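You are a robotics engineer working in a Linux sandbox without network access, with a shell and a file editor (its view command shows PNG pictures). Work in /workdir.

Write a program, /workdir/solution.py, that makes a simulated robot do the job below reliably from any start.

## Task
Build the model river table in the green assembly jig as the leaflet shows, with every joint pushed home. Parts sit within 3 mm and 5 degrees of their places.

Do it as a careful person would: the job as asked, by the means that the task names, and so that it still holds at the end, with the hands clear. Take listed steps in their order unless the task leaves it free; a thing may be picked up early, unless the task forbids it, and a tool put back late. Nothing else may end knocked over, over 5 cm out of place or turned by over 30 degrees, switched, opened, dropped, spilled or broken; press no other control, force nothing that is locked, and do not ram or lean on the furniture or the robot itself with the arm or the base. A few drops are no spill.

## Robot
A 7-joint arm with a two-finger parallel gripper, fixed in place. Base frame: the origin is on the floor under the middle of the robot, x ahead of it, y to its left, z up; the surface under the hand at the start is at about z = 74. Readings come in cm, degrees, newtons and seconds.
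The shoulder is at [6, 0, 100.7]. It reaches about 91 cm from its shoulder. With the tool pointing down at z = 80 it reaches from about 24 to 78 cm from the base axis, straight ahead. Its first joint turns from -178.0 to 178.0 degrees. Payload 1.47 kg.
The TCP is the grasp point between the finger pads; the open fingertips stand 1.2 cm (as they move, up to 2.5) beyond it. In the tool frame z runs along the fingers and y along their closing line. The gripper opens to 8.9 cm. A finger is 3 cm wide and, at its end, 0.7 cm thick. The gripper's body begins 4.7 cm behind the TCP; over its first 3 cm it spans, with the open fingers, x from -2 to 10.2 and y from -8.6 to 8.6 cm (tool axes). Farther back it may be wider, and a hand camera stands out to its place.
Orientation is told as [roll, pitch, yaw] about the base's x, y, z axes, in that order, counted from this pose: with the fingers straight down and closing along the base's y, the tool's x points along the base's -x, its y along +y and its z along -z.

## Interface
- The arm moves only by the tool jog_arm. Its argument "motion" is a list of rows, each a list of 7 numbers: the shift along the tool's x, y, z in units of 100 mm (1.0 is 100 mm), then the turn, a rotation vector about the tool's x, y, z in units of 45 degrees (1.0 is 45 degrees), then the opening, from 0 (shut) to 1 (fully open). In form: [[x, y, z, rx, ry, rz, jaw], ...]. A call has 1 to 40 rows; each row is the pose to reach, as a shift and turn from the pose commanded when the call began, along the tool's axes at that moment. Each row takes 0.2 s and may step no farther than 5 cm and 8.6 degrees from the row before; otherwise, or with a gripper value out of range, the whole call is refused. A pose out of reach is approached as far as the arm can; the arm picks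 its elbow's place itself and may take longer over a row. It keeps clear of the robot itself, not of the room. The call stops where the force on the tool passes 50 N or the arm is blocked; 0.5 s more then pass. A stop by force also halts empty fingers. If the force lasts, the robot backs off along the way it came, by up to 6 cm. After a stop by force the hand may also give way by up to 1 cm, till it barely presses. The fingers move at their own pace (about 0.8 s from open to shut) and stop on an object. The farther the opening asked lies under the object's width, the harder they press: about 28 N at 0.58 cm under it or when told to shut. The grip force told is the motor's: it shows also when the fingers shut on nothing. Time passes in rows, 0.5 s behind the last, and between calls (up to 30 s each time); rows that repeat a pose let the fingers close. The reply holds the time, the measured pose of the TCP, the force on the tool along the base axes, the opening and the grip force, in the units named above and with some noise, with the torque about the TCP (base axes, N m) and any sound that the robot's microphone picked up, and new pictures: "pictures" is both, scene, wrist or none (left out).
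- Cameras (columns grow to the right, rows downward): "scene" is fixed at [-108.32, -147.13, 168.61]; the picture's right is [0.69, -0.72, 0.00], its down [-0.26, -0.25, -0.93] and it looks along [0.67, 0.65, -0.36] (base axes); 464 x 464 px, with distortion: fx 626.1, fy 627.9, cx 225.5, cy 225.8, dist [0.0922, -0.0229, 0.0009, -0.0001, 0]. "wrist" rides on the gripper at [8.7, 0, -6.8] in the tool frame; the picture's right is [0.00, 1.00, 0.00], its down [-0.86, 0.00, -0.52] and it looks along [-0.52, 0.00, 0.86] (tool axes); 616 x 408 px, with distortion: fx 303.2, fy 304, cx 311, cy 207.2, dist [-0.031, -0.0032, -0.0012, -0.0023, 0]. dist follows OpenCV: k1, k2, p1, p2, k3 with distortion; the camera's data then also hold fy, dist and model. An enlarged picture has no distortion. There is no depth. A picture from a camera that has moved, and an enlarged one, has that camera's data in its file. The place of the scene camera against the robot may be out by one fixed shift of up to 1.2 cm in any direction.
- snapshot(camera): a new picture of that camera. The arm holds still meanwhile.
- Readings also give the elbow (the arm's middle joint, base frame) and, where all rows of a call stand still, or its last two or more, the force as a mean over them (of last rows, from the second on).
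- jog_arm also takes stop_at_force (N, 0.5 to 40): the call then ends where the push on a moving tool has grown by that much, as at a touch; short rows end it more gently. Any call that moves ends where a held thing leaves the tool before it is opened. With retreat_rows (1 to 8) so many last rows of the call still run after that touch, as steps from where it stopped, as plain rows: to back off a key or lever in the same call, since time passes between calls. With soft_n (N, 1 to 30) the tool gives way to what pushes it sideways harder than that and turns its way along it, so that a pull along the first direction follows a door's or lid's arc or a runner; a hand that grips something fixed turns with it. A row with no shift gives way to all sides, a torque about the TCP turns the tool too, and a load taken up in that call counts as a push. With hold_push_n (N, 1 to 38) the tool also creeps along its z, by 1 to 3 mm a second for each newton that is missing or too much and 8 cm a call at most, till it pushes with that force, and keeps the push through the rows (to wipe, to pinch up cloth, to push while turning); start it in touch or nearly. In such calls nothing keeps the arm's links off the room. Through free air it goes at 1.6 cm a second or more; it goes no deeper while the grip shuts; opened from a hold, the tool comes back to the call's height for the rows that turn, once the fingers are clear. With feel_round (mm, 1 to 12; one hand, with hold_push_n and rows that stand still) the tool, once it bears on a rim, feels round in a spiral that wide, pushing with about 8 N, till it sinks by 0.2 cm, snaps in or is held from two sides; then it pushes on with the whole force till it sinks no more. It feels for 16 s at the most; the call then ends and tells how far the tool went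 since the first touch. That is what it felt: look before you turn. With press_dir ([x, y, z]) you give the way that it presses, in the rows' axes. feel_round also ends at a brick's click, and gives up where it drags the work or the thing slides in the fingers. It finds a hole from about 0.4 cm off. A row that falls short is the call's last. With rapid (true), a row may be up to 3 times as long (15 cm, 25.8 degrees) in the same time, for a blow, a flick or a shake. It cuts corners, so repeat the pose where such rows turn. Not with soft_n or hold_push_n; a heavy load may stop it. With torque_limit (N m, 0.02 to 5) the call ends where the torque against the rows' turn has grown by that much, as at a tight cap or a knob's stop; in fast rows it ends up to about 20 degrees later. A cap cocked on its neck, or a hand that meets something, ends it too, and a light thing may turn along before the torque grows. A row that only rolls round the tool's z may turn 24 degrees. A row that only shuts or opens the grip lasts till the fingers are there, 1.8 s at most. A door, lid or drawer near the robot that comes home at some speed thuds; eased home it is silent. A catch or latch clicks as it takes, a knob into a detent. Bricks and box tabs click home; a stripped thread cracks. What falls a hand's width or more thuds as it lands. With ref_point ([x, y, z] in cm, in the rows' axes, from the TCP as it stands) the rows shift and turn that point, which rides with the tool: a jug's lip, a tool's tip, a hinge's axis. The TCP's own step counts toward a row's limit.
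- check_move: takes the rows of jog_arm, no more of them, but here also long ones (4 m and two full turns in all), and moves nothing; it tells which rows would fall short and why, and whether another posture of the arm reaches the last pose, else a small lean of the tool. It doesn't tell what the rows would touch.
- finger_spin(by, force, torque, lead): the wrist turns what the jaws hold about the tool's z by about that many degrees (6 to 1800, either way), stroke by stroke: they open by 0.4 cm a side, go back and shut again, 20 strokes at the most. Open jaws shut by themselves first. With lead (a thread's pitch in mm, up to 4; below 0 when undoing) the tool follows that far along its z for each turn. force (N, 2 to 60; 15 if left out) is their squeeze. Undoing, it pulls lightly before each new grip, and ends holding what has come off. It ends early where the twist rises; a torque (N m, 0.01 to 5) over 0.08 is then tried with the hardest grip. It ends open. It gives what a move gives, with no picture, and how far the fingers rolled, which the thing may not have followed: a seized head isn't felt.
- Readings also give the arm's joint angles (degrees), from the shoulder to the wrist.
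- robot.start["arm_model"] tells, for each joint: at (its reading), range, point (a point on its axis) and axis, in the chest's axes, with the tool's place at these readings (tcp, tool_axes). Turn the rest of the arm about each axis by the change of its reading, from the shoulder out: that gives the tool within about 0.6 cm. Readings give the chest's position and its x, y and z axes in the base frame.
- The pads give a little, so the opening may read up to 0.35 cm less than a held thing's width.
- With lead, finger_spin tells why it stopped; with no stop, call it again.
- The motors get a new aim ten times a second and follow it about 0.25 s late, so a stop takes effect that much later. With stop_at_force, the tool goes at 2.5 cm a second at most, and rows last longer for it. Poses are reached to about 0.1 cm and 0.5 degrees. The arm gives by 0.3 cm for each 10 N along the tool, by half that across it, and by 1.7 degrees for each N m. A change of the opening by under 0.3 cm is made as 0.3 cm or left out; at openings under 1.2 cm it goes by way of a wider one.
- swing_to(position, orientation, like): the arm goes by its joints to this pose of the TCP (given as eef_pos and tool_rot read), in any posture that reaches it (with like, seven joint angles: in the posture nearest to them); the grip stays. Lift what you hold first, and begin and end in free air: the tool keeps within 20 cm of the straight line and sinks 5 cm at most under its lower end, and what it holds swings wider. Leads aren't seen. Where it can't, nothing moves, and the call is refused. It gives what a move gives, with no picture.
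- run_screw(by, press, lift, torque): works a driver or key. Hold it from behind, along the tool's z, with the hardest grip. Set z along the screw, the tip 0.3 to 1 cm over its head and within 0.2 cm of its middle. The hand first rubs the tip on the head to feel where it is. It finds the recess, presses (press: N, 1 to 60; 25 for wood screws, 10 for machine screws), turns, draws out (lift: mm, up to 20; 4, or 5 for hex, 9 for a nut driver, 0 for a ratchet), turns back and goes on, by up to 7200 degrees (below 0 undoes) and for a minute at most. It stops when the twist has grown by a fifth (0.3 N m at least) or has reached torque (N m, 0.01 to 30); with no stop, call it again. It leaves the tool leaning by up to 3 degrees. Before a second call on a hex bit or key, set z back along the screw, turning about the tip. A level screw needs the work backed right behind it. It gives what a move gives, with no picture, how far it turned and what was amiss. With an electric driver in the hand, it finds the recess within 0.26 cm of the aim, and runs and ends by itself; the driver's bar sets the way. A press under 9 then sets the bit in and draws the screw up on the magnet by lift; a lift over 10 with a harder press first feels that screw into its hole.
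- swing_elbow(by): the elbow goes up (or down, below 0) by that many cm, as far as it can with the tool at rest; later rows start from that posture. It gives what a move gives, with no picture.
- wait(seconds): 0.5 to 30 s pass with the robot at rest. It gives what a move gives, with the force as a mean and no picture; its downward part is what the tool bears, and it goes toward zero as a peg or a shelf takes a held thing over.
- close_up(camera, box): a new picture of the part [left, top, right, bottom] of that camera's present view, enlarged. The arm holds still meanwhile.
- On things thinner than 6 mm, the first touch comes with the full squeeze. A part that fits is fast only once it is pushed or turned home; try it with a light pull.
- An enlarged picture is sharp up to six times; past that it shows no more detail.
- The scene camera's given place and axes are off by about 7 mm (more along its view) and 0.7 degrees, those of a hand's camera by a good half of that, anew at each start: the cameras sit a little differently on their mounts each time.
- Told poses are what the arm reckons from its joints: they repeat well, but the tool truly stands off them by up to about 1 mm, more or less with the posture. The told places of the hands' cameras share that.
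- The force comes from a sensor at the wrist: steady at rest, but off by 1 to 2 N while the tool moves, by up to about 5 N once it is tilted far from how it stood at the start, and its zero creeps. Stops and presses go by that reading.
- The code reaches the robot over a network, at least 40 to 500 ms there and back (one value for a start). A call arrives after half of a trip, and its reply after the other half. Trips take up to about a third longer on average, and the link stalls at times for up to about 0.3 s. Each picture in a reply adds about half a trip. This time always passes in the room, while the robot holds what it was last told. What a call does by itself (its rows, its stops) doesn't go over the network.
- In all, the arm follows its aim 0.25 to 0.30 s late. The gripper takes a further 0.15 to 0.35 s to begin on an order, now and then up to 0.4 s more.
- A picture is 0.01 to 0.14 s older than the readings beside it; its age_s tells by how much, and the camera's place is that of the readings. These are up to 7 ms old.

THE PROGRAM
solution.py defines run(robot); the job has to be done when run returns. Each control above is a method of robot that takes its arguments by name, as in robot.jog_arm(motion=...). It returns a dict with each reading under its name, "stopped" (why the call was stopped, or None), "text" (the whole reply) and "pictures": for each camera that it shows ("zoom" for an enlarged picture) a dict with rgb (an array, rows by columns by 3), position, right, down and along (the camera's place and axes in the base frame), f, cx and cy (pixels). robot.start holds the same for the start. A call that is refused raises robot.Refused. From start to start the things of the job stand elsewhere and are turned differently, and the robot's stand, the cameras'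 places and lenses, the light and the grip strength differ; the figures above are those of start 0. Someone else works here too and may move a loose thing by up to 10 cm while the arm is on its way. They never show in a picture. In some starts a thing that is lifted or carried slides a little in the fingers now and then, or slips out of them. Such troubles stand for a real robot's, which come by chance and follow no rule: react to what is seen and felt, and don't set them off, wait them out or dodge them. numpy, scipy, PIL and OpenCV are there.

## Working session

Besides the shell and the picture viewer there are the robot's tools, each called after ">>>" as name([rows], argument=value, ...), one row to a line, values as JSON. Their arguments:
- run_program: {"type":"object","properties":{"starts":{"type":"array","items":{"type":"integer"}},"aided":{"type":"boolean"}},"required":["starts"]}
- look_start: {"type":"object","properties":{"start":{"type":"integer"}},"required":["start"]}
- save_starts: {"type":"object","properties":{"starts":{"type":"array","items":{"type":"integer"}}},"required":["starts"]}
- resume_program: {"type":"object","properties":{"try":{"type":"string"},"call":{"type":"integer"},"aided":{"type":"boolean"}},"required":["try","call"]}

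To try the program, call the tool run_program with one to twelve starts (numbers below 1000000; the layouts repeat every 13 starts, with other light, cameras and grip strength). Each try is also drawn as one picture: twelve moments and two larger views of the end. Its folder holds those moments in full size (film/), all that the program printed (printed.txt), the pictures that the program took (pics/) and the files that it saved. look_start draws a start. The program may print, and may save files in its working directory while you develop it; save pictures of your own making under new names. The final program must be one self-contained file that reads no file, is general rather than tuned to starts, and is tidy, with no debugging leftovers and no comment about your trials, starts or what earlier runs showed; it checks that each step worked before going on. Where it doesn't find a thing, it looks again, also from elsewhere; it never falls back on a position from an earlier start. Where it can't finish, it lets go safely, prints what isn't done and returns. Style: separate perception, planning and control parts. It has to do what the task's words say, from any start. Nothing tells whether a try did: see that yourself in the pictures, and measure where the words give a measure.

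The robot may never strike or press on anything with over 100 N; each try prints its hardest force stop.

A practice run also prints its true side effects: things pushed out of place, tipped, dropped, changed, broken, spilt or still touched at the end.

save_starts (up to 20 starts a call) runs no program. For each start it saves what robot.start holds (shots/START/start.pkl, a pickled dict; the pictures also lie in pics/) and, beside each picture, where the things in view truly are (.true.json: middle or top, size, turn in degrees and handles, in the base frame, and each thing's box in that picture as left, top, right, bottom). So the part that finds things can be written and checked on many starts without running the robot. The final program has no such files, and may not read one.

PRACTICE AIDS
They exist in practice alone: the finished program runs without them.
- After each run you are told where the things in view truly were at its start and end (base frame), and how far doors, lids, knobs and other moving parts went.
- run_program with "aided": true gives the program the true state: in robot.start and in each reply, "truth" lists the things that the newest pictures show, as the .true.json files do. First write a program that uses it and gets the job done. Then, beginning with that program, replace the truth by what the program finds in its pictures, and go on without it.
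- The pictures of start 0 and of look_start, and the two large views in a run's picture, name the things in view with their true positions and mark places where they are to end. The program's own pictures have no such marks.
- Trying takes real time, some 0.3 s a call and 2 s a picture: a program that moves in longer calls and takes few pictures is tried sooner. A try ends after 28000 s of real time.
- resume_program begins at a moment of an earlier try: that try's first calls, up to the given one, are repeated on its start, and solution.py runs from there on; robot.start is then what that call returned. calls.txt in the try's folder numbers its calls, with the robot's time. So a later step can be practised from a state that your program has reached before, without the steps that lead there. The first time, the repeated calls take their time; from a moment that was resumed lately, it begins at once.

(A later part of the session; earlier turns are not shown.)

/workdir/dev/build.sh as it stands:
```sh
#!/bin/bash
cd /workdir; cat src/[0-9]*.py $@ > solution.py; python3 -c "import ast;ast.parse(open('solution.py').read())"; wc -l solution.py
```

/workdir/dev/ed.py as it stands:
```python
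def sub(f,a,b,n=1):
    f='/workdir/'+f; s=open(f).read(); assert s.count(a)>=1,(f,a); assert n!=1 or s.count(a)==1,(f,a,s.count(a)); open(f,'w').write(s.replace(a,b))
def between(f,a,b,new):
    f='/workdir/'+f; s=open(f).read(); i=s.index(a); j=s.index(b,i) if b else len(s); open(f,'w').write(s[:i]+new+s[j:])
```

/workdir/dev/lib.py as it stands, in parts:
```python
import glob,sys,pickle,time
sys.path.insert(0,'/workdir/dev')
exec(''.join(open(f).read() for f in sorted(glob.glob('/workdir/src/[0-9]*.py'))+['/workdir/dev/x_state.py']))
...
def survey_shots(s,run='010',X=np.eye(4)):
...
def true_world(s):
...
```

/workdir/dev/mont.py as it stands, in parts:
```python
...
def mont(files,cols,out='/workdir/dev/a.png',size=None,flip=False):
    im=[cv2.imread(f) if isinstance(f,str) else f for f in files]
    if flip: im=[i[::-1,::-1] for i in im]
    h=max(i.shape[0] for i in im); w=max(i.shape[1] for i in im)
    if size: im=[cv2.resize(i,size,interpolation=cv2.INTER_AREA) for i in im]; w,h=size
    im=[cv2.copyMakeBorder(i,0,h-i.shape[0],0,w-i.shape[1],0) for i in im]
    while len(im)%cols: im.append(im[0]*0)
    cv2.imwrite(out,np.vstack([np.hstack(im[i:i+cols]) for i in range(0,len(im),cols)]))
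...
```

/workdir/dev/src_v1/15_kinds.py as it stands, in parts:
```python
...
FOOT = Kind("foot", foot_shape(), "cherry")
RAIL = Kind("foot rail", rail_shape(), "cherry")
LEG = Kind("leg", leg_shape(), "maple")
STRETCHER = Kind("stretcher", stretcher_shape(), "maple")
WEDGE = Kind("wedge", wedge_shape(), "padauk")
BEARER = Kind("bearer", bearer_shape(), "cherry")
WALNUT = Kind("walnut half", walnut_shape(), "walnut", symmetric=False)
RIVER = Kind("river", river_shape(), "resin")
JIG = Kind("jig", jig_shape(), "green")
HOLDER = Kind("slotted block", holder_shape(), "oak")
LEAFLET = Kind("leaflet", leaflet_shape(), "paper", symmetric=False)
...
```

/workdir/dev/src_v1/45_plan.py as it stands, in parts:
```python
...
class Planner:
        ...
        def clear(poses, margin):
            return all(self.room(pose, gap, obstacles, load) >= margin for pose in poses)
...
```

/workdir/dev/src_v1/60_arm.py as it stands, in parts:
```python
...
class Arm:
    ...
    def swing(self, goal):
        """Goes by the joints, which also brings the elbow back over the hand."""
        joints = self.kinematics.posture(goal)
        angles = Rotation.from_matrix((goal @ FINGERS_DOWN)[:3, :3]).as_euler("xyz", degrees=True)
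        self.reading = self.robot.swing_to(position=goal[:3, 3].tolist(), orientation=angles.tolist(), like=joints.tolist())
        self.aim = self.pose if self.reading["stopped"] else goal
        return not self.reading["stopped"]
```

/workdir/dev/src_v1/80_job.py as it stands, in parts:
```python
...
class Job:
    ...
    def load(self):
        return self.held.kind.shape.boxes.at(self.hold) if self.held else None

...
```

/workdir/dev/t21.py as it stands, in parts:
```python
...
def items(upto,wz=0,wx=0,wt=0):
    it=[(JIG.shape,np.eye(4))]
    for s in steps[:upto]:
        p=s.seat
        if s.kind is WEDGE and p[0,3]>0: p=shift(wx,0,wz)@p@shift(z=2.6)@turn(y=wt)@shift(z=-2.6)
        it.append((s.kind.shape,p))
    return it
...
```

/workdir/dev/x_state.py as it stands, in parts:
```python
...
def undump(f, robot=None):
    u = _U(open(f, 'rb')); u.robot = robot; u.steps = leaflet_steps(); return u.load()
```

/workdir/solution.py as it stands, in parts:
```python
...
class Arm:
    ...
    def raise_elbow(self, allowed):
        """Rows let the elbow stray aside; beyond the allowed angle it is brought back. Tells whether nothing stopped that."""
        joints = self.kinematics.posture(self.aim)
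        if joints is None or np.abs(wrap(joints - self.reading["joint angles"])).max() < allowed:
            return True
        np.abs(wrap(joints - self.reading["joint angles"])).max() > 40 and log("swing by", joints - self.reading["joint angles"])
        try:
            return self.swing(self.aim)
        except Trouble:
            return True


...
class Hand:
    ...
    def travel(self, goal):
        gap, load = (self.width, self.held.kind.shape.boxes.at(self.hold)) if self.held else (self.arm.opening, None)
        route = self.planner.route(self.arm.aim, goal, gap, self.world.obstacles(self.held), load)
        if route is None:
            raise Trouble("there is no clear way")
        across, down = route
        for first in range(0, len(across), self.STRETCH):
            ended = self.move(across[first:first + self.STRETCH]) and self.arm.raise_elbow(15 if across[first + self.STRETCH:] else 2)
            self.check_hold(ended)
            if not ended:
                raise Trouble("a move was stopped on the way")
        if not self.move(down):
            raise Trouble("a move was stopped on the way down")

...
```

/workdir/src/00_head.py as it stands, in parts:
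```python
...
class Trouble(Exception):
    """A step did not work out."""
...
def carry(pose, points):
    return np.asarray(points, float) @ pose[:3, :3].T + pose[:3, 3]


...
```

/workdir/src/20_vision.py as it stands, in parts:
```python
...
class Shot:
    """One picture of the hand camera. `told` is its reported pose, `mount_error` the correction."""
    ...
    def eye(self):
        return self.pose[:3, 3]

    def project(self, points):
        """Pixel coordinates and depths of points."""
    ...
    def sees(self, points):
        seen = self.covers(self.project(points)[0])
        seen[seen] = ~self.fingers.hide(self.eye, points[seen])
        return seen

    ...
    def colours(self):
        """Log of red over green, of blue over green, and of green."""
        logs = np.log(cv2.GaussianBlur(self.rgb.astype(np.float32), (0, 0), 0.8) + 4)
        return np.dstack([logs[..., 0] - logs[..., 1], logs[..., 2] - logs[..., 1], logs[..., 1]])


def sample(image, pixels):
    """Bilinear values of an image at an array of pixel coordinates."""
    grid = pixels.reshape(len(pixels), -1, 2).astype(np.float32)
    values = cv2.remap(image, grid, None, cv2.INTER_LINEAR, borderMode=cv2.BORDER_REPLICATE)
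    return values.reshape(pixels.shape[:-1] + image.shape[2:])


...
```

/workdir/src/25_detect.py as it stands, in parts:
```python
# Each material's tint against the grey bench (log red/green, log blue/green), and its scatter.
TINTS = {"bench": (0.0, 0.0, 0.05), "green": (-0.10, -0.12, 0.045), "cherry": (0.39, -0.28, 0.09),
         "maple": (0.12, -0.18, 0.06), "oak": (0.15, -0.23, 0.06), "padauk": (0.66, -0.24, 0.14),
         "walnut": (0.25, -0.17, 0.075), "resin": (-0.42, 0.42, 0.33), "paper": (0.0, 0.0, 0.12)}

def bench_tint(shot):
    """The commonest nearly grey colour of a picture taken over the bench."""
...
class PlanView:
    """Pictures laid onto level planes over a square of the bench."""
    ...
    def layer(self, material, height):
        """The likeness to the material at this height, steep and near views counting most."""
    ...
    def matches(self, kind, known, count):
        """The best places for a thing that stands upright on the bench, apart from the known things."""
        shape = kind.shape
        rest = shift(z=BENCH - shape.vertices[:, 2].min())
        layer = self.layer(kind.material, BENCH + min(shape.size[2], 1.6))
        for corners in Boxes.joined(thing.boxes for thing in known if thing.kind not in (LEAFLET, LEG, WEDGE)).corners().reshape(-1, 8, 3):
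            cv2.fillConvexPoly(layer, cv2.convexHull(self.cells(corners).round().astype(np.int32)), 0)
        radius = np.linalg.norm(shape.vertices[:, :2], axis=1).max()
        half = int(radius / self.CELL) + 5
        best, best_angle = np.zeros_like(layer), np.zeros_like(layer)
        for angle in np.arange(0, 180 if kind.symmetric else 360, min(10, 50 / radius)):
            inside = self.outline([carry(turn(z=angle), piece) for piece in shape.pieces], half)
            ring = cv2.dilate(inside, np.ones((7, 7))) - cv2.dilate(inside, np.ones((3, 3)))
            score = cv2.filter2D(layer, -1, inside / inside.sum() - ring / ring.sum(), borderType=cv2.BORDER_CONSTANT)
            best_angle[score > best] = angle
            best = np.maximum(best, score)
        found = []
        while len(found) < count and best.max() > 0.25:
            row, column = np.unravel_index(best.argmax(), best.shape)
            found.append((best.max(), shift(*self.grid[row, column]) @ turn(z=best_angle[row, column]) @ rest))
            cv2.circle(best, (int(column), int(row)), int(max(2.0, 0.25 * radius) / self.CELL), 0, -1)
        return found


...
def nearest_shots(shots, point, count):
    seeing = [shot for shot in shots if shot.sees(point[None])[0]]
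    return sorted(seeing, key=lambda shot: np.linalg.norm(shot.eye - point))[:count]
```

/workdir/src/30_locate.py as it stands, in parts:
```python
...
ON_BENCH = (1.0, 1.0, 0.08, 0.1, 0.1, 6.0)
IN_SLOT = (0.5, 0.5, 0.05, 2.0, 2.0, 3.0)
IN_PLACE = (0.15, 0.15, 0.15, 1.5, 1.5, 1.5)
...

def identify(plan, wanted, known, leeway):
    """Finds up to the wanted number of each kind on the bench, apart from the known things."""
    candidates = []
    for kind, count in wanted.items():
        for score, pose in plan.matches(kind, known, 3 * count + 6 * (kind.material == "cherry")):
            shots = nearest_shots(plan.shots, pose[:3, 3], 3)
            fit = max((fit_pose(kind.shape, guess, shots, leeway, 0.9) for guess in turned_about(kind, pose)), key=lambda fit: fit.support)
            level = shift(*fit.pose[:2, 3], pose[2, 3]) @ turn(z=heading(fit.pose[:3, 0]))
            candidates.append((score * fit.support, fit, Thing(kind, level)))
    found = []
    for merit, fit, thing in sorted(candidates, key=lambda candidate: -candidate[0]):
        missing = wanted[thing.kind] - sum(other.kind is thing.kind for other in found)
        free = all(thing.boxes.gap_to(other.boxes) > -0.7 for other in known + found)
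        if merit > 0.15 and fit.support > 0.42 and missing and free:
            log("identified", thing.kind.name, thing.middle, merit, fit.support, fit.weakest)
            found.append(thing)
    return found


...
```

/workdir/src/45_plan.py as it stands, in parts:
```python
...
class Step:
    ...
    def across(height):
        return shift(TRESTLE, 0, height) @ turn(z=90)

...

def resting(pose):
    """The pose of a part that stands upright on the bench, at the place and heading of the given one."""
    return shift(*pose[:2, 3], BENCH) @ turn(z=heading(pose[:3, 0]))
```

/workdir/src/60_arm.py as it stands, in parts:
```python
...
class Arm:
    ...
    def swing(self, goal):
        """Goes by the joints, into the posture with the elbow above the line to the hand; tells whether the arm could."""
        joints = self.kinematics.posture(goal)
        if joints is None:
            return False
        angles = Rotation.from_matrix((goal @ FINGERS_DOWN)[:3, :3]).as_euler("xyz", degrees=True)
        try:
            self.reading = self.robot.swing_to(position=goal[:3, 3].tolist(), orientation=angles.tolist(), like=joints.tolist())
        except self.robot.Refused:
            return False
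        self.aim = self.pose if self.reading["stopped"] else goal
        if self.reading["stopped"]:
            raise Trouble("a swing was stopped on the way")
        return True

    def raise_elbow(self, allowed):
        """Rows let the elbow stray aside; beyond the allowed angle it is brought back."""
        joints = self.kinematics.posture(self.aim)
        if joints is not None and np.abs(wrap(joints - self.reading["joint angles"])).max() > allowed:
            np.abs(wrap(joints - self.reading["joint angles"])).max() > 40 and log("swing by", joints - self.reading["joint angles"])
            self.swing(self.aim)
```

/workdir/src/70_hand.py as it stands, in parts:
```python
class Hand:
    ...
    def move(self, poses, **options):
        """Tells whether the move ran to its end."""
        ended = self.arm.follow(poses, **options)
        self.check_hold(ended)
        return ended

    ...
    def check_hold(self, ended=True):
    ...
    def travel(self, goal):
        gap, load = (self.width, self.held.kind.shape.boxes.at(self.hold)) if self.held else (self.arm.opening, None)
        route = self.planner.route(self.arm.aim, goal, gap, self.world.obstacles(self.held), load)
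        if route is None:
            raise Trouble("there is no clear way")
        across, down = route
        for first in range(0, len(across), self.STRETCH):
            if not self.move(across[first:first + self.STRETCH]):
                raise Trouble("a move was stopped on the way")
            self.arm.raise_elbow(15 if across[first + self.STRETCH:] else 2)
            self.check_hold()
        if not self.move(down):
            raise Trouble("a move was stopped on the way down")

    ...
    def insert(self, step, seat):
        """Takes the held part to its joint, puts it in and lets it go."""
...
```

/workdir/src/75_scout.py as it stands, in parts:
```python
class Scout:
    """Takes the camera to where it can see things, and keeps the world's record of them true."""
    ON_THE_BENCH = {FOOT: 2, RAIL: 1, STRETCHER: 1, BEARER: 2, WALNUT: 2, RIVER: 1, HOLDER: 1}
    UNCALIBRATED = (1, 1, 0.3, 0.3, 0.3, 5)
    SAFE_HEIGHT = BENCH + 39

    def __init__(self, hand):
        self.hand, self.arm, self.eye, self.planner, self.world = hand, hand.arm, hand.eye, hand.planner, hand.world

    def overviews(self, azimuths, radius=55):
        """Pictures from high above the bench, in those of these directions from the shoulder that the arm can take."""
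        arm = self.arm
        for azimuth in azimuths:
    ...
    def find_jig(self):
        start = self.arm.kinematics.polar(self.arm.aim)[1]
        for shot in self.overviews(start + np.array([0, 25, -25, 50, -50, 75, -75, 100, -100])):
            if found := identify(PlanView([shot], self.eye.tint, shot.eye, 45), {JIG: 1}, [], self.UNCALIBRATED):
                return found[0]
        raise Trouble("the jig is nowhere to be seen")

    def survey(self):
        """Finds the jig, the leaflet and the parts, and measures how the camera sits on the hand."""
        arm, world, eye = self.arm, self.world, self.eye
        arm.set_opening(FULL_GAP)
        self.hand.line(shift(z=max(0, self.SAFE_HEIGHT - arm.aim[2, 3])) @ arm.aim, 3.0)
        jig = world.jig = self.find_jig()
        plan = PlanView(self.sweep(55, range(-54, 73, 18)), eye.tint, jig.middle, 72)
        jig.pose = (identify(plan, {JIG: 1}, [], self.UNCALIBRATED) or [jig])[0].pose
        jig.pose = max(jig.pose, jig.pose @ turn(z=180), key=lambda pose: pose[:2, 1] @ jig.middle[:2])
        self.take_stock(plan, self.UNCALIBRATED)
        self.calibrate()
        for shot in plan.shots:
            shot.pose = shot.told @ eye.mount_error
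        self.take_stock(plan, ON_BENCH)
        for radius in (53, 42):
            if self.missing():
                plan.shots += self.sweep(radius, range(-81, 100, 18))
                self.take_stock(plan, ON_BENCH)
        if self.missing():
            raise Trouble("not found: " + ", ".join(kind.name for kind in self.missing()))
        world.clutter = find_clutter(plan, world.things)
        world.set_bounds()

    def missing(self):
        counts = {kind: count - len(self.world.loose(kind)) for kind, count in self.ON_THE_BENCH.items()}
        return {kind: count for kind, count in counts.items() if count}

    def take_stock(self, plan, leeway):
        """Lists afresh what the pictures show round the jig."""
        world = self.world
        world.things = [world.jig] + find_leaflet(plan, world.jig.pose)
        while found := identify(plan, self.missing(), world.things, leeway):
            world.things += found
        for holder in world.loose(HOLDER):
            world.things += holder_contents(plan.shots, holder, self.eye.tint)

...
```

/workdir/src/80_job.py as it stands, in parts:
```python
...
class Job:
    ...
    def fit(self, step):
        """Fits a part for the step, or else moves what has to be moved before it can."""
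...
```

```bash
cd /workdir && cat > /tmp/e8.py <<'EOF'
import sys; sys.path.insert(0,'/workdir/dev')
from ed import *
sub('src/60_arm.py','''        if self.reading["stopped"]:
            raise Trouble("a swing was stopped on the way")
        return True
''','''        return not self.reading["stopped"]
''')
sub('src/60_arm.py','''it is brought back."""''','''it is brought back. Tells whether nothing stopped that."""''')
sub('src/60_arm.py','''            self.swing(self.aim)
''','''            self.swing(self.aim)
        return not self.reading["stopped"]
''')
sub('src/70_hand.py','''            if not self.move(across[first:first + self.STRETCH]):
                raise Trouble("a move was stopped on the way")
            self.arm.raise_elbow(15 if across[first + self.STRETCH:] else 2)
            self.check_hold()
''','''            ended = self.move(across[first:first + self.STRETCH]) and self.arm.raise_elbow(15 if across[first + self.STRETCH:] else 2)
            self.check_hold(ended)
            if not ended:
                raise Trouble("a move was stopped on the way")
''')
between('src/45_plan.py','def resting(',None,'')
EOF
python3 /tmp/e8.py; tail -5 src/45_plan.py | cat -A | cut -c1-80; cd dev; cat > surv.py <<'EOF'
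# offline replay of the survey's stock-taking from a run's pictures
from lib import *
import json,os,lib
def run_shots(run,n=9):
    fs=sorted(glob.glob(f'/workdir/runs/{run}/pics/*_wrist.json'),key=lambda f:int(os.path.basename(f).split('_')[0]))
    out=[]
    for f in fs[:n+4]:
        p=json.load(open(f)); p['rgb']=cv2.imread(f[:-5]+'.png')[...,::-1].copy(); out.append(Shot(p,np.eye(4),8.88))
    return out[0],[s for s in out[1:] if s.eye[2]>120][-8:]
L=[]
lib.log=lambda *a: L.append(a)
def stock(run):
    first,shots=run_shots(run); tint=bench_tint(first); s=int(run.split('start')[1])%13
    j=undump(sorted(glob.glob(f'/workdir/runs/{run}/c0*.pkl'))[0]); w=j.world; sc=j.scout
    tw=true_world(s)[0] if s<12 else None
    plan=PlanView(shots,tint,w.jig.middle,72)
    for leeway in (Scout.UNCALIBRATED,ON_BENCH):
        if leeway is ON_BENCH:
            for x in shots: x.pose=x.told@j.hand.eye.mount_error
        L.clear(); t0=time.time(); sc.take_stock(plan,leeway)
        errs=[min((np.linalg.norm(t.middle-o.middle) for o in tw.things if o.kind is t.kind)) for t in w.things] if tw else [0]
        print(run,len(shots),'missing',[k.name for k in sc.missing()],'err',np.round(errs,1).tolist(),round(time.time()-t0))
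        print('     ',' '.join(f'{a[1][:3]}:{a[3]:.2f}/{a[4]:.2f}/{a[5]:.2f}' for a in L))
if __name__=='__main__':
    for run in sys.argv[1:]: stock(run)
EOF
(python3 surv.py 029_start4 029_start12 024_start1 024_start2 > /tmp/s1 &  python3 surv.py 025_start1 025_start3 026_start7 > /tmp/s2; wait); sleep 45; cat /tmp/s1 /tmp/s2
```

```text
            if all(self.room(shift(z=height) @ tool, 0, obstacles) > 0.03 for he
                return tool$
        return None$
$
$
029_start4 8 missing [] err [0.2, 0.7, 0.9, 0.7, 1.0, 0.8, 0.8, 1.1, 0.8, 0.7, 1.1, 1.2, 0.7, 0.6, 0.6, 0.6] 23
      wal:0.59/0.71/0.37 foo:0.46/0.60/0.36 foo:0.44/0.53/0.14 foo:0.43/0.54/0.29 riv:0.41/0.72/0.41 str:0.35/0.44/0.09 bea:0.35/0.43/0.37 slo:0.35/0.45/0.32 bea:0.33/0.42/0.31 wal:0.30/0.74/0.47
029_start4 8 missing [] err [0.2, 0.4, 0.0, 0.1, 0.1, 0.1, 0.1, 0.1, 0.1, 0.1, 0.1, 0.1, 0.1, 0.1, 0.1, 0.1] 22
      foo:0.82/0.92/0.54 wal:0.69/0.82/0.73 str:0.69/0.82/0.41 bea:0.65/0.77/0.69 bea:0.63/0.75/0.71 foo:0.57/0.72/0.60 foo:0.56/0.71/0.60 slo:0.56/0.71/0.64 riv:0.52/0.85/0.79 wal:0.36/0.86/0.77
029_start12 8 missing [] err [0] 19
      wal:0.78/0.93/0.82 wal:0.71/0.86/0.79 foo:0.69/0.92/0.56 bea:0.68/0.83/0.76 bea:0.66/0.83/0.70 slo:0.62/0.80/0.67 str:0.60/0.84/0.53 foo:0.59/0.79/0.73 riv:0.55/0.93/0.84 foo:0.45/0.76/0.61
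029_start12 8 missing [] err [0] 19
      wal:0.74/0.90/0.81 foo:0.69/0.92/0.56 wal:0.69/0.84/0.76 bea:0.66/0.82/0.77 str:0.63/0.85/0.54 bea:0.63/0.81/0.73 slo:0.60/0.79/0.64 foo:0.56/0.78/0.71 riv:0.52/0.92/0.84 foo:0.44/0.74/0.61
024_start1 8 missing [] err [0.3, 0.5, 0.6, 0.5, 0.5, 0.9, 0.7, 0.7, 0.7, 1.4, 0.5, 0.5, 0.6, 0.5, 0.5, 0.4] 20
      wal:0.63/0.77/0.39 wal:0.56/0.70/0.37 bea:0.52/0.69/0.46 foo:0.51/0.67/0.24 foo:0.48/0.67/0.42 foo:0.47/0.66/0.38 riv:0.43/0.79/0.41 str:0.43/0.57/0.13 bea:0.43/0.61/0.54 slo:0.37/0.48/0.32
024_start1 8 missing [] err [0.3, 0.5, 0.2, 0.2, 0.1, 0.3, 0.3, 0.1, 0.1, 0.2, 0.2, 0.3, 0.1, 0.1, 0.1, 0.1] 20
      wal:0.68/0.86/0.49 wal:0.62/0.78/0.61 bea:0.56/0.73/0.49 foo:0.53/0.70/0.39 foo:0.48/0.64/0.36 foo:0.47/0.66/0.40 slo:0.46/0.60/0.36 riv:0.45/0.85/0.59 bea:0.43/0.60/0.49 str:0.39/0.57/0.39
024_start2 8 missing [] err [0.3, 0.7, 0.5, 0.7, 0.6, 0.4, 0.4, 0.7, 0.4, 0.4, 0.5, 0.3, 0.4, 0.4, 0.4, 0.3] 20
      wal:0.71/0.86/0.39 wal:0.57/0.74/0.46 bea:0.53/0.65/0.28 foo:0.52/0.69/0.42 riv:0.50/0.82/0.54 foo:0.48/0.65/0.23 slo:0.46/0.60/0.45 foo:0.45/0.58/0.32 str:0.42/0.52/0.32 bea:0.39/0.54/0.39
024_start2 8 missing [] err [0.3, 0.1, 0.1, 0.0, 0.1, 0.2, 0.0, 0.0, 0.1, 0.0, 0.1, 0.1, 0.1, 0.1, 0.1, 0.0] 20
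      wal:0.77/0.95/0.84 foo:0.68/0.90/0.59 str:0.65/0.78/0.45 wal:0.64/0.84/0.76 bea:0.63/0.79/0.70 bea:0.60/0.83/0.79 foo:0.58/0.75/0.65 foo:0.56/0.76/0.59 slo:0.54/0.71/0.67 riv:0.52/0.88/0.76
025_start1 8 missing [] err [0.3, 0.6, 0.6, 0.6, 0.7, 0.4, 0.7, 0.7, 1.3, 0.5, 0.8, 0.6, 0.6, 0.5, 0.6, 0.6] 20
      wal:0.62/0.76/0.35 wal:0.57/0.71/0.38 foo:0.53/0.70/0.12 bea:0.51/0.68/0.45 foo:0.48/0.67/0.43 foo:0.47/0.66/0.36 str:0.44/0.59/0.13 bea:0.43/0.61/0.54 riv:0.43/0.78/0.35 slo:0.39/0.50/0.32
025_start1 8 missing [] err [0.3, 0.3, 0.1, 0.1, 0.1, 0.1, 0.1, 0.1, 0.2, 0.1, 0.1, 0.0, 0.1, 0.1, 0.2, 0.1] 19
      foo:0.75/0.92/0.55 wal:0.73/0.90/0.82 wal:0.72/0.89/0.80 str:0.65/0.88/0.51 bea:0.63/0.84/0.76 foo:0.62/0.84/0.77 bea:0.61/0.84/0.79 slo:0.61/0.78/0.65 foo:0.56/0.79/0.65 riv:0.52/0.93/0.83
025_start3 8 missing [] err [0.1, 0.2, 0.6, 0.2, 0.2, 0.3, 0.3, 0.2, 0.2, 0.2, 0.2, 0.3, 0.2, 0.2, 0.2, 0.2] 19
      foo:0.71/0.91/0.23 wal:0.70/0.84/0.74 str:0.66/0.82/0.43 wal:0.66/0.82/0.56 bea:0.61/0.74/0.67 bea:0.59/0.77/0.57 riv:0.55/0.94/0.74 slo:0.54/0.70/0.63 foo:0.53/0.73/0.50 foo:0.50/0.77/0.62
025_start3 8 missing [] err [0.1, 0.2, 0.2, 0.2, 0.1, 0.2, 0.2, 0.1, 0.1, 0.2, 0.1, 0.1, 0.1, 0.1, 0.1, 0.1] 19
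      foo:0.75/0.95/0.62 wal:0.71/0.87/0.82 wal:0.70/0.84/0.71 bea:0.70/0.84/0.79 bea:0.66/0.84/0.74 str:0.62/0.77/0.54 slo:0.60/0.78/0.72 foo:0.57/0.78/0.62 riv:0.57/0.95/0.90 foo:0.54/0.80/0.68
026_start7 8 missing [] err [0.2, 0.7, 0.5, 0.4, 0.3, 0.4, 0.4, 0.3, 0.2, 0.3, 0.3, 0.3, 0.4, 0.4, 0.4, 0.4] 20
      foo:0.71/0.85/0.23 wal:0.68/0.87/0.55 str:0.63/0.80/0.23 wal:0.62/0.76/0.53 slo:0.57/0.73/0.59 bea:0.57/0.77/0.51 bea:0.52/0.74/0.49 foo:0.51/0.67/0.61 foo:0.51/0.69/0.51 riv:0.47/0.89/0.75
026_start7 8 missing [] err [0.2, 0.7, 0.2, 0.3, 0.2, 0.2, 0.2, 0.2, 0.2, 0.3, 0.2, 0.2, 0.2, 0.3, 0.3, 0.3] 20
      foo:0.78/0.93/0.48 wal:0.74/0.93/0.81 wal:0.67/0.82/0.71 bea:0.66/0.83/0.73 str:0.66/0.84/0.42 bea:0.61/0.81/0.75 foo:0.58/0.76/0.67 slo:0.57/0.75/0.62 foo:0.55/0.72/0.67 riv:0.49/0.90/0.83
```

```bash
cd /workdir && cat > /tmp/e9.py <<'EOF'
import sys; sys.path.insert(0,'/workdir/dev')
from ed import *
sub('src/30_locate.py','''def identify(plan, wanted, known, leeway):
    """Finds up to the wanted number of each kind on the bench, apart from the known things."""
    candidates = []
''','''def identify(plan, wanted, known, calibrated):
    """Finds up to the wanted number of each kind on the bench, apart from the known things."""
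    leeway, least, candidates = (ON_BENCH, 0.52, []) if calibrated else (UNCALIBRATED, 0.3, [])
''')
sub('src/30_locate.py','''        if merit > 0.15 and fit.support > 0.42 and missing and free:''','''        if merit > 0.15 and fit.support > least and missing and free:''')
sub('src/30_locate.py','''IN_SLOT = (''','''UNCALIBRATED = (1.0, 1.0, 0.3, 0.3, 0.3, 5.0)
IN_SLOT = (''')
sub('src/75_scout.py','''    UNCALIBRATED = (1, 1, 0.3, 0.3, 0.3, 5)
''','')
s=open('/workdir/src/75_scout.py').read()
s=s.replace('self.UNCALIBRATED','calibrated=False').replace('take_stock(plan, ON_BENCH)','take_stock(plan, calibrated=True)').replace('def take_stock(self, plan, leeway)','def take_stock(self, plan, calibrated)').replace('world.things, leeway)','world.things, calibrated)')
open('/workdir/src/75_scout.py','w').write(s)
sub('src/25_detect.py','best.max() > 0.25','best.max() > 0.18')
sub('dev/surv.py','''for leeway in (Scout.UNCALIBRATED,ON_BENCH):
        if leeway is ON_BENCH:''','''for leeway in (False,True):
        if leeway:''')
EOF
python3 /tmp/e9.py; cd dev; python3 - <<'EOF'
from surv import *
run='029_start4'
first,shots=run_shots(run); tint=bench_tint(first)
j=undump(sorted(glob.glob(f'/workdir/runs/{run}/c0*.pkl'))[0]); w=j.world
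for x in shots: x.pose=x.told@j.hand.eye.mount_error
plan=PlanView(shots,tint,w.jig.middle,72)
mont([cv2.cvtColor((plan.layer(m,75.6)*255).astype(np.uint8),8) for m in ('walnut','cherry','maple','resin')],4)
EOF
```

```text
(no output)
```

View /workdir/dev/a.png

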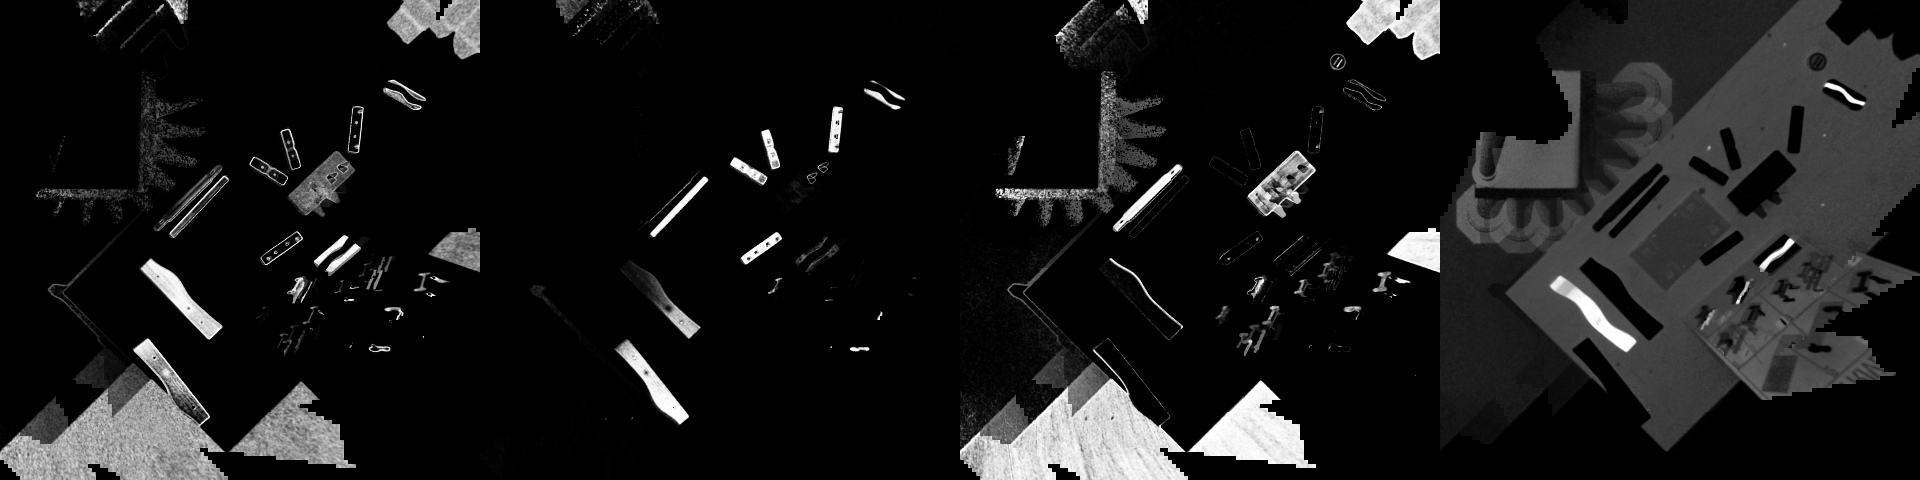

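```bash
cd /workdir/dev && cat > t32.py <<'EOF'
from surv import *
import collections
D=collections.defaultdict(list)
sets=[]
for s in range(12):
    w=true_world(s)[0]; sh=survey_shots(s)[0]; sets.append((w,sh,bench_tint(sh[0])))
for run in '029_start4 024_start1 024_start2 025_start3 026_start7'.split():
    first,sh=run_shots(run); sets.append((true_world(int(run.split('start')[1]))[0],sh,bench_tint(first)))
for w,shots,tint in sets:
    for t in w.things:
        if t.kind in (LEG,WEDGE,LEAFLET): continue
        top={FOOT:2.6,RAIL:2.05,STRETCHER:2.2,BEARER:1.6,WALNUT:1.6,RIVER:1.6,JIG:0,HOLDER:2}[t.kind]
        xs={FOOT:[-3.3,3.3,-4.5,4.5],RAIL:[-8,-4,0,4,8],STRETCHER:[-6,-3,0,3,6],BEARER:[-3.8,0,3.8],WALNUT:[-12,-6,0,6,12],RIVER:[-1,0,1],JIG:[-3,0,3],HOLDER:[-9,0,5,9]}[t.kind]
        P=carry(t.pose,[(x,0,top) for x in xs])
        for sh in nearest_shots(shots,t.middle,2):
            v=sh.sees(P)
            if v.sum()>1: D[t.kind.material].append(np.median(sample(sh.colours(),sh.project(P[v])[0][None])[0][:,:2]-tint,axis=0))
for m,v in D.items():
    v=np.array(v); print(m,TINTS[m],len(v),np.percentile(v[:,0],[0,5,50,95,100]),np.percentile(v[:,1],[0,5,50,95,100]))
EOF
python3 t32.py
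```

```text
green (-0.1, -0.12, 0.045) 34 [-0.175 -0.172 -0.099 -0.089 -0.083] [-0.142 -0.14  -0.123 -0.083 -0.081]
walnut (0.25, -0.17, 0.075) 68 [0.158 0.175 0.26  0.322 0.345] [-0.282 -0.23  -0.133 -0.078 -0.048]
cherry (0.39, -0.28, 0.09) 169 [0.27  0.29  0.378 0.428 0.463] [-0.398 -0.356 -0.292 -0.24  -0.202]
oak (0.15, -0.23, 0.06) 34 [0.076 0.089 0.157 0.379 0.404] [-0.29  -0.265 -0.233 -0.189 -0.18 ]
maple (0.12, -0.18, 0.06) 34 [-0.019 -0.002  0.102  0.14   0.152] [-0.201 -0.195 -0.171 -0.131 -0.113]
resin (-0.42, 0.42, 0.33) 34 [-0.748 -0.722 -0.442 -0.06   0.024] [0.015 0.108 0.434 0.593 0.61 ]
```

```bash
cd /workdir && sed -i 's/"green": (-0.10, -0.12, 0.045)/"green": (-0.12, -0.115, 0.055)/; s/"maple": (0.12, -0.18, 0.06)/"maple": (0.09, -0.17, 0.075)/; s/"walnut": (0.25, -0.17, 0.075)/"walnut": (0.26, -0.16, 0.105)/' src/25_detect.py && head -5 src/25_detect.py && cd dev && cat > t33.py <<'EOF'
from surv import *
for s in map(int,sys.argv[1:]):
    w=true_world(s)[0]; sh=survey_shots(s)[0]; tint=bench_tint(sh[0]); tw=true_world(s)[0]
    sc=Scout.__new__(Scout); sc.world=w; sc.eye=types.SimpleNamespace(tint=tint)
    plan=PlanView(sh,tint,w.jig.middle,72); L.clear()
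    jig=identify(plan,{JIG:1},[],False)
    sc.take_stock(plan,False)
    errs=[min((np.linalg.norm(t.middle-o.middle) for o in tw.things if o.kind is t.kind)) for t in jig+w.things]
    print(s,len(sh),'missing',[k.name for k in sc.missing()],'err',np.round(errs,1).tolist())
    print('     ',' '.join(f'{a[1][:3]}:{a[3]:.2f}/{a[4]:.2f}' for a in L))
EOF
(python3 t33.py 0 1 2 3 4 5 > /tmp/s1; python3 surv.py 029_start4 >> /tmp/s1) & (python3 t33.py 6 7 8 9 10 11 > /tmp/s2;  python3 surv.py 029_start12 >> /tmp/s2); wait; cat /tmp/s1 /tmp/s2
```

```text
# Each material's tint against the grey bench (log red/green, log blue/green), and its scatter.
TINTS = {"bench": (0.0, 0.0, 0.05), "green": (-0.12, -0.115, 0.055), "cherry": (0.39, -0.28, 0.09),
         "maple": (0.09, -0.17, 0.075), "oak": (0.15, -0.23, 0.06), "padauk": (0.66, -0.24, 0.14),
         "walnut": (0.26, -0.16, 0.105), "resin": (-0.42, 0.42, 0.33), "paper": (0.0, 0.0, 0.12)}

0 9 missing [] err [0.3, 0.0, 0.4, 0.1, 0.1, 0.2, 0.2, 0.3, 0.4, 0.2, 0.4, 0.2, 0.1, 0.3, 0.3, 0.3, 0.3]
      jig:0.60/0.66 wal:0.87/0.96 wal:0.72/0.90 foo:0.71/0.94 str:0.66/0.87 bea:0.65/0.86 bea:0.64/0.82 foo:0.59/0.78 slo:0.56/0.75 foo:0.56/0.83 riv:0.56/0.93
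1 9 missing [] err [0.4, 0.0, 0.6, 0.7, 0.5, 1.4, 0.4, 0.7, 0.4, 0.5, 0.8, 0.6, 0.6, 0.6, 0.6, 0.7, 0.6]
      jig:0.47/0.52 wal:0.68/0.76 wal:0.60/0.67 str:0.54/0.75 foo:0.49/0.66 foo:0.48/0.66 bea:0.48/0.65 riv:0.45/0.82 foo:0.44/0.59 bea:0.43/0.60 slo:0.39/0.52
2 9 missing [] err [0.4, 0.0, 0.4, 0.5, 0.8, 0.8, 0.2, 0.6, 0.4, 0.5, 0.8, 0.4, 0.3, 0.4, 0.4, 0.4, 0.3]
      jig:0.43/0.47 wal:0.79/0.86 wal:0.69/0.78 str:0.53/0.68 bea:0.51/0.63 foo:0.50/0.69 foo:0.48/0.63 riv:0.48/0.77 foo:0.45/0.59 slo:0.41/0.53 bea:0.37/0.52
3 9 missing [] err [0.1, 0.0, 0.1, 0.2, 0.2, 0.2, 0.3, 0.2, 0.1, 0.2, 0.3, 0.2, 0.3, 0.2, 0.2, 0.2, 0.2]
      jig:0.55/0.59 wal:0.79/0.87 wal:0.78/0.86 str:0.68/0.87 foo:0.68/0.88 bea:0.65/0.79 bea:0.57/0.77 foo:0.53/0.69 riv:0.52/0.89 slo:0.50/0.65 foo:0.47/0.71
4 9 missing [] err [0.8, 0.0, 0.7, 0.9, 1.4, 0.7, 0.7, 0.9, 0.9, 1.3, 0.7, 0.9, 1.5, 0.7, 0.7, 0.7, 0.7]
      jig:0.32/0.39 wal:0.63/0.79 wal:0.62/0.78 foo:0.39/0.59 foo:0.38/0.58 bea:0.33/0.46 bea:0.32/0.45 foo:0.31/0.62 slo:0.27/0.40 riv:0.27/0.72 str:0.23/0.42
5 9 missing [] err [0.3, 0.0, 0.4, 0.3, 0.3, 0.4, 0.1, 0.4, 0.3, 0.2, 0.5, 0.4, 0.7, 0.4, 0.5, 0.5, 0.5]
      jig:0.59/0.63 wal:0.81/0.91 foo:0.74/0.90 wal:0.73/0.87 str:0.66/0.83 bea:0.63/0.80 bea:0.62/0.83 foo:0.57/0.73 slo:0.56/0.76 riv:0.56/0.82 foo:0.40/0.75
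029_start4 8 missing [] err [0.2, 0.7, 0.9, 0.7, 1.2, 1.0, 0.8, 0.8, 1.1, 0.8, 0.7, 1.1, 0.7, 0.6, 0.6, 0.6] 18
      wal:0.64/0.71/0.37 foo:0.46/0.60/0.36 wal:0.45/0.74/0.47 foo:0.44/0.53/0.14 foo:0.43/0.54/0.29 riv:0.41/0.72/0.41 str:0.35/0.44/0.09 bea:0.35/0.43/0.37 slo:0.35/0.45/0.32 bea:0.33/0.42/0.31
029_start4 8 missing [] err [0.2, 0.4, 0.0, 0.1, 0.1, 0.1, 0.1, 0.1, 0.1, 0.1, 0.1, 0.1, 0.1, 0.1, 0.1, 0.1] 18
      foo:0.82/0.92/0.54 wal:0.76/0.82/0.73 str:0.69/0.82/0.41 bea:0.65/0.77/0.69 bea:0.63/0.75/0.71 foo:0.57/0.72/0.60 foo:0.56/0.71/0.60 slo:0.56/0.71/0.64 riv:0.52/0.85/0.79 wal:0.51/0.84/0.76
6 9 missing [] err [0.3, 0.0, 0.1, 0.4, 0.3, 0.3, 0.4, 0.4, 0.4, 0.3, 0.3, 0.3, 0.3, 0.3, 0.3, 0.3, 0.4]
      jig:0.39/0.50 wal:0.69/0.84 wal:0.65/0.91 str:0.63/0.84 foo:0.52/0.89 slo:0.46/0.70 foo:0.43/0.76 foo:0.41/0.77 riv:0.32/0.82 bea:0.29/0.77 bea:0.29/0.81
7 9 missing [] err [0.2, 0.0, 0.3, 0.3, 0.3, 0.4, 0.3, 0.3, 0.3, 0.4, 0.3, 0.4, 0.4, 0.4, 0.4, 0.3, 0.3]
      jig:0.49/0.54 wal:0.78/0.86 foo:0.74/0.88 wal:0.71/0.80 str:0.60/0.76 bea:0.58/0.77 bea:0.57/0.78 slo:0.53/0.70 foo:0.53/0.68 foo:0.50/0.69 riv:0.48/0.87
8 9 missing [] err [0.3, 0.0, 0.4, 0.3, 0.4, 0.2, 0.3, 0.2, 0.1, 0.3, 0.4, 0.4, 0.3, 0.4, 0.4, 0.3, 0.4]
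      jig:0.49/0.51 wal:0.78/0.86 wal:0.76/0.89 foo:0.76/0.90 bea:0.69/0.85 bea:0.66/0.84 str:0.65/0.85 foo:0.60/0.77 riv:0.58/0.89 foo:0.56/0.75 slo:0.48/0.65
9 9 missing [] err [0.7, 0.0, 0.8, 0.8, 0.7, 1.0, 1.0, 0.9, 0.7, 0.7, 0.9, 0.8, 1.1, 0.9, 0.8, 0.8, 0.8]
      jig:0.44/0.48 wal:0.67/0.73 wal:0.65/0.76 foo:0.50/0.64 bea:0.48/0.61 foo:0.47/0.61 foo:0.45/0.59 riv:0.44/0.76 bea:0.37/0.49 slo:0.35/0.50 str:0.34/0.48
10 9 missing [] err [0.1, 0.0, 0.4, 0.2, 0.2, 0.1, 0.2, 0.2, 0.2, 0.1, 0.2, 0.2, 0.2, 0.2, 0.2, 0.2, 0.2]
      jig:0.55/0.58 wal:0.84/0.93 wal:0.78/0.86 foo:0.75/0.93 bea:0.64/0.84 foo:0.62/0.83 str:0.62/0.86 foo:0.60/0.78 slo:0.58/0.74 bea:0.58/0.84 riv:0.51/0.81
11 9 missing [] err [0.6, 0.0, 0.1, 0.3, 0.3, 0.4, 0.3, 0.3, 0.3, 0.2, 0.4, 0.4, 0.2, 0.3, 0.3, 0.3, 0.3]
      jig:0.37/0.46 wal:0.62/0.81 foo:0.61/0.90 wal:0.59/0.73 slo:0.45/0.70 bea:0.45/0.77 foo:0.43/0.67 foo:0.40/0.65 str:0.37/0.65 riv:0.34/0.77 bea:0.27/0.67
029_start12 8 missing [] err [0] 19
      wal:0.85/0.93/0.82 wal:0.79/0.86/0.79 foo:0.69/0.92/0.56 bea:0.68/0.83/0.76 bea:0.66/0.83/0.70 slo:0.62/0.80/0.67 foo:0.59/0.79/0.73 str:0.59/0.84/0.52 riv:0.55/0.93/0.84 foo:0.45/0.76/0.61
029_start12 8 missing [] err [0] 19
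      wal:0.81/0.90/0.81 wal:0.76/0.84/0.76 foo:0.69/0.92/0.56 bea:0.66/0.82/0.77 bea:0.63/0.81/0.73 str:0.62/0.85/0.54 slo:0.60/0.79/0.64 foo:0.56/0.78/0.71 riv:0.52/0.92/0.84 foo:0.44/0.74/0.61
```

```bash
cd /workdir && ls && wc -l src/*.py && cat dev/mk.sh && ls runs | tail -20
```

```text
dev
pics
runs
shots
solution.py
src
start0
   155 src/00_head.py
   239 src/10_models.py
    22 src/15_kinds.py
   194 src/20_vision.py
   146 src/25_detect.py
   242 src/30_locate.py
    62 src/40_kinematics.py
   563 src/45_plan.py
    82 src/60_arm.py
    43 src/65_eye.py
   220 src/70_hand.py
   211 src/75_scout.py
   125 src/80_job.py
     8 src/90_run.py
  2312 total
#!/bin/bash
# mk.sh [checkpoint]
cd /workdir; dev/build.sh dev/x_state.py dev/x_dev.py
[ -n "$1" ] && sed -i "s#^RESUME = None#RESUME = '/workdir/runs/$1.pkl'#" solution.py
grep -n '^RESUME' solution.py
015_start0
015_start5
016_start0
016_start5
017_start5
018_start11
019_start5
020_start5
021_start5
022_start11
023_start11
024_start1
024_start2
025_start1
025_start3
026_start7
027_start7
028_start7
029_start12
029_start4
```

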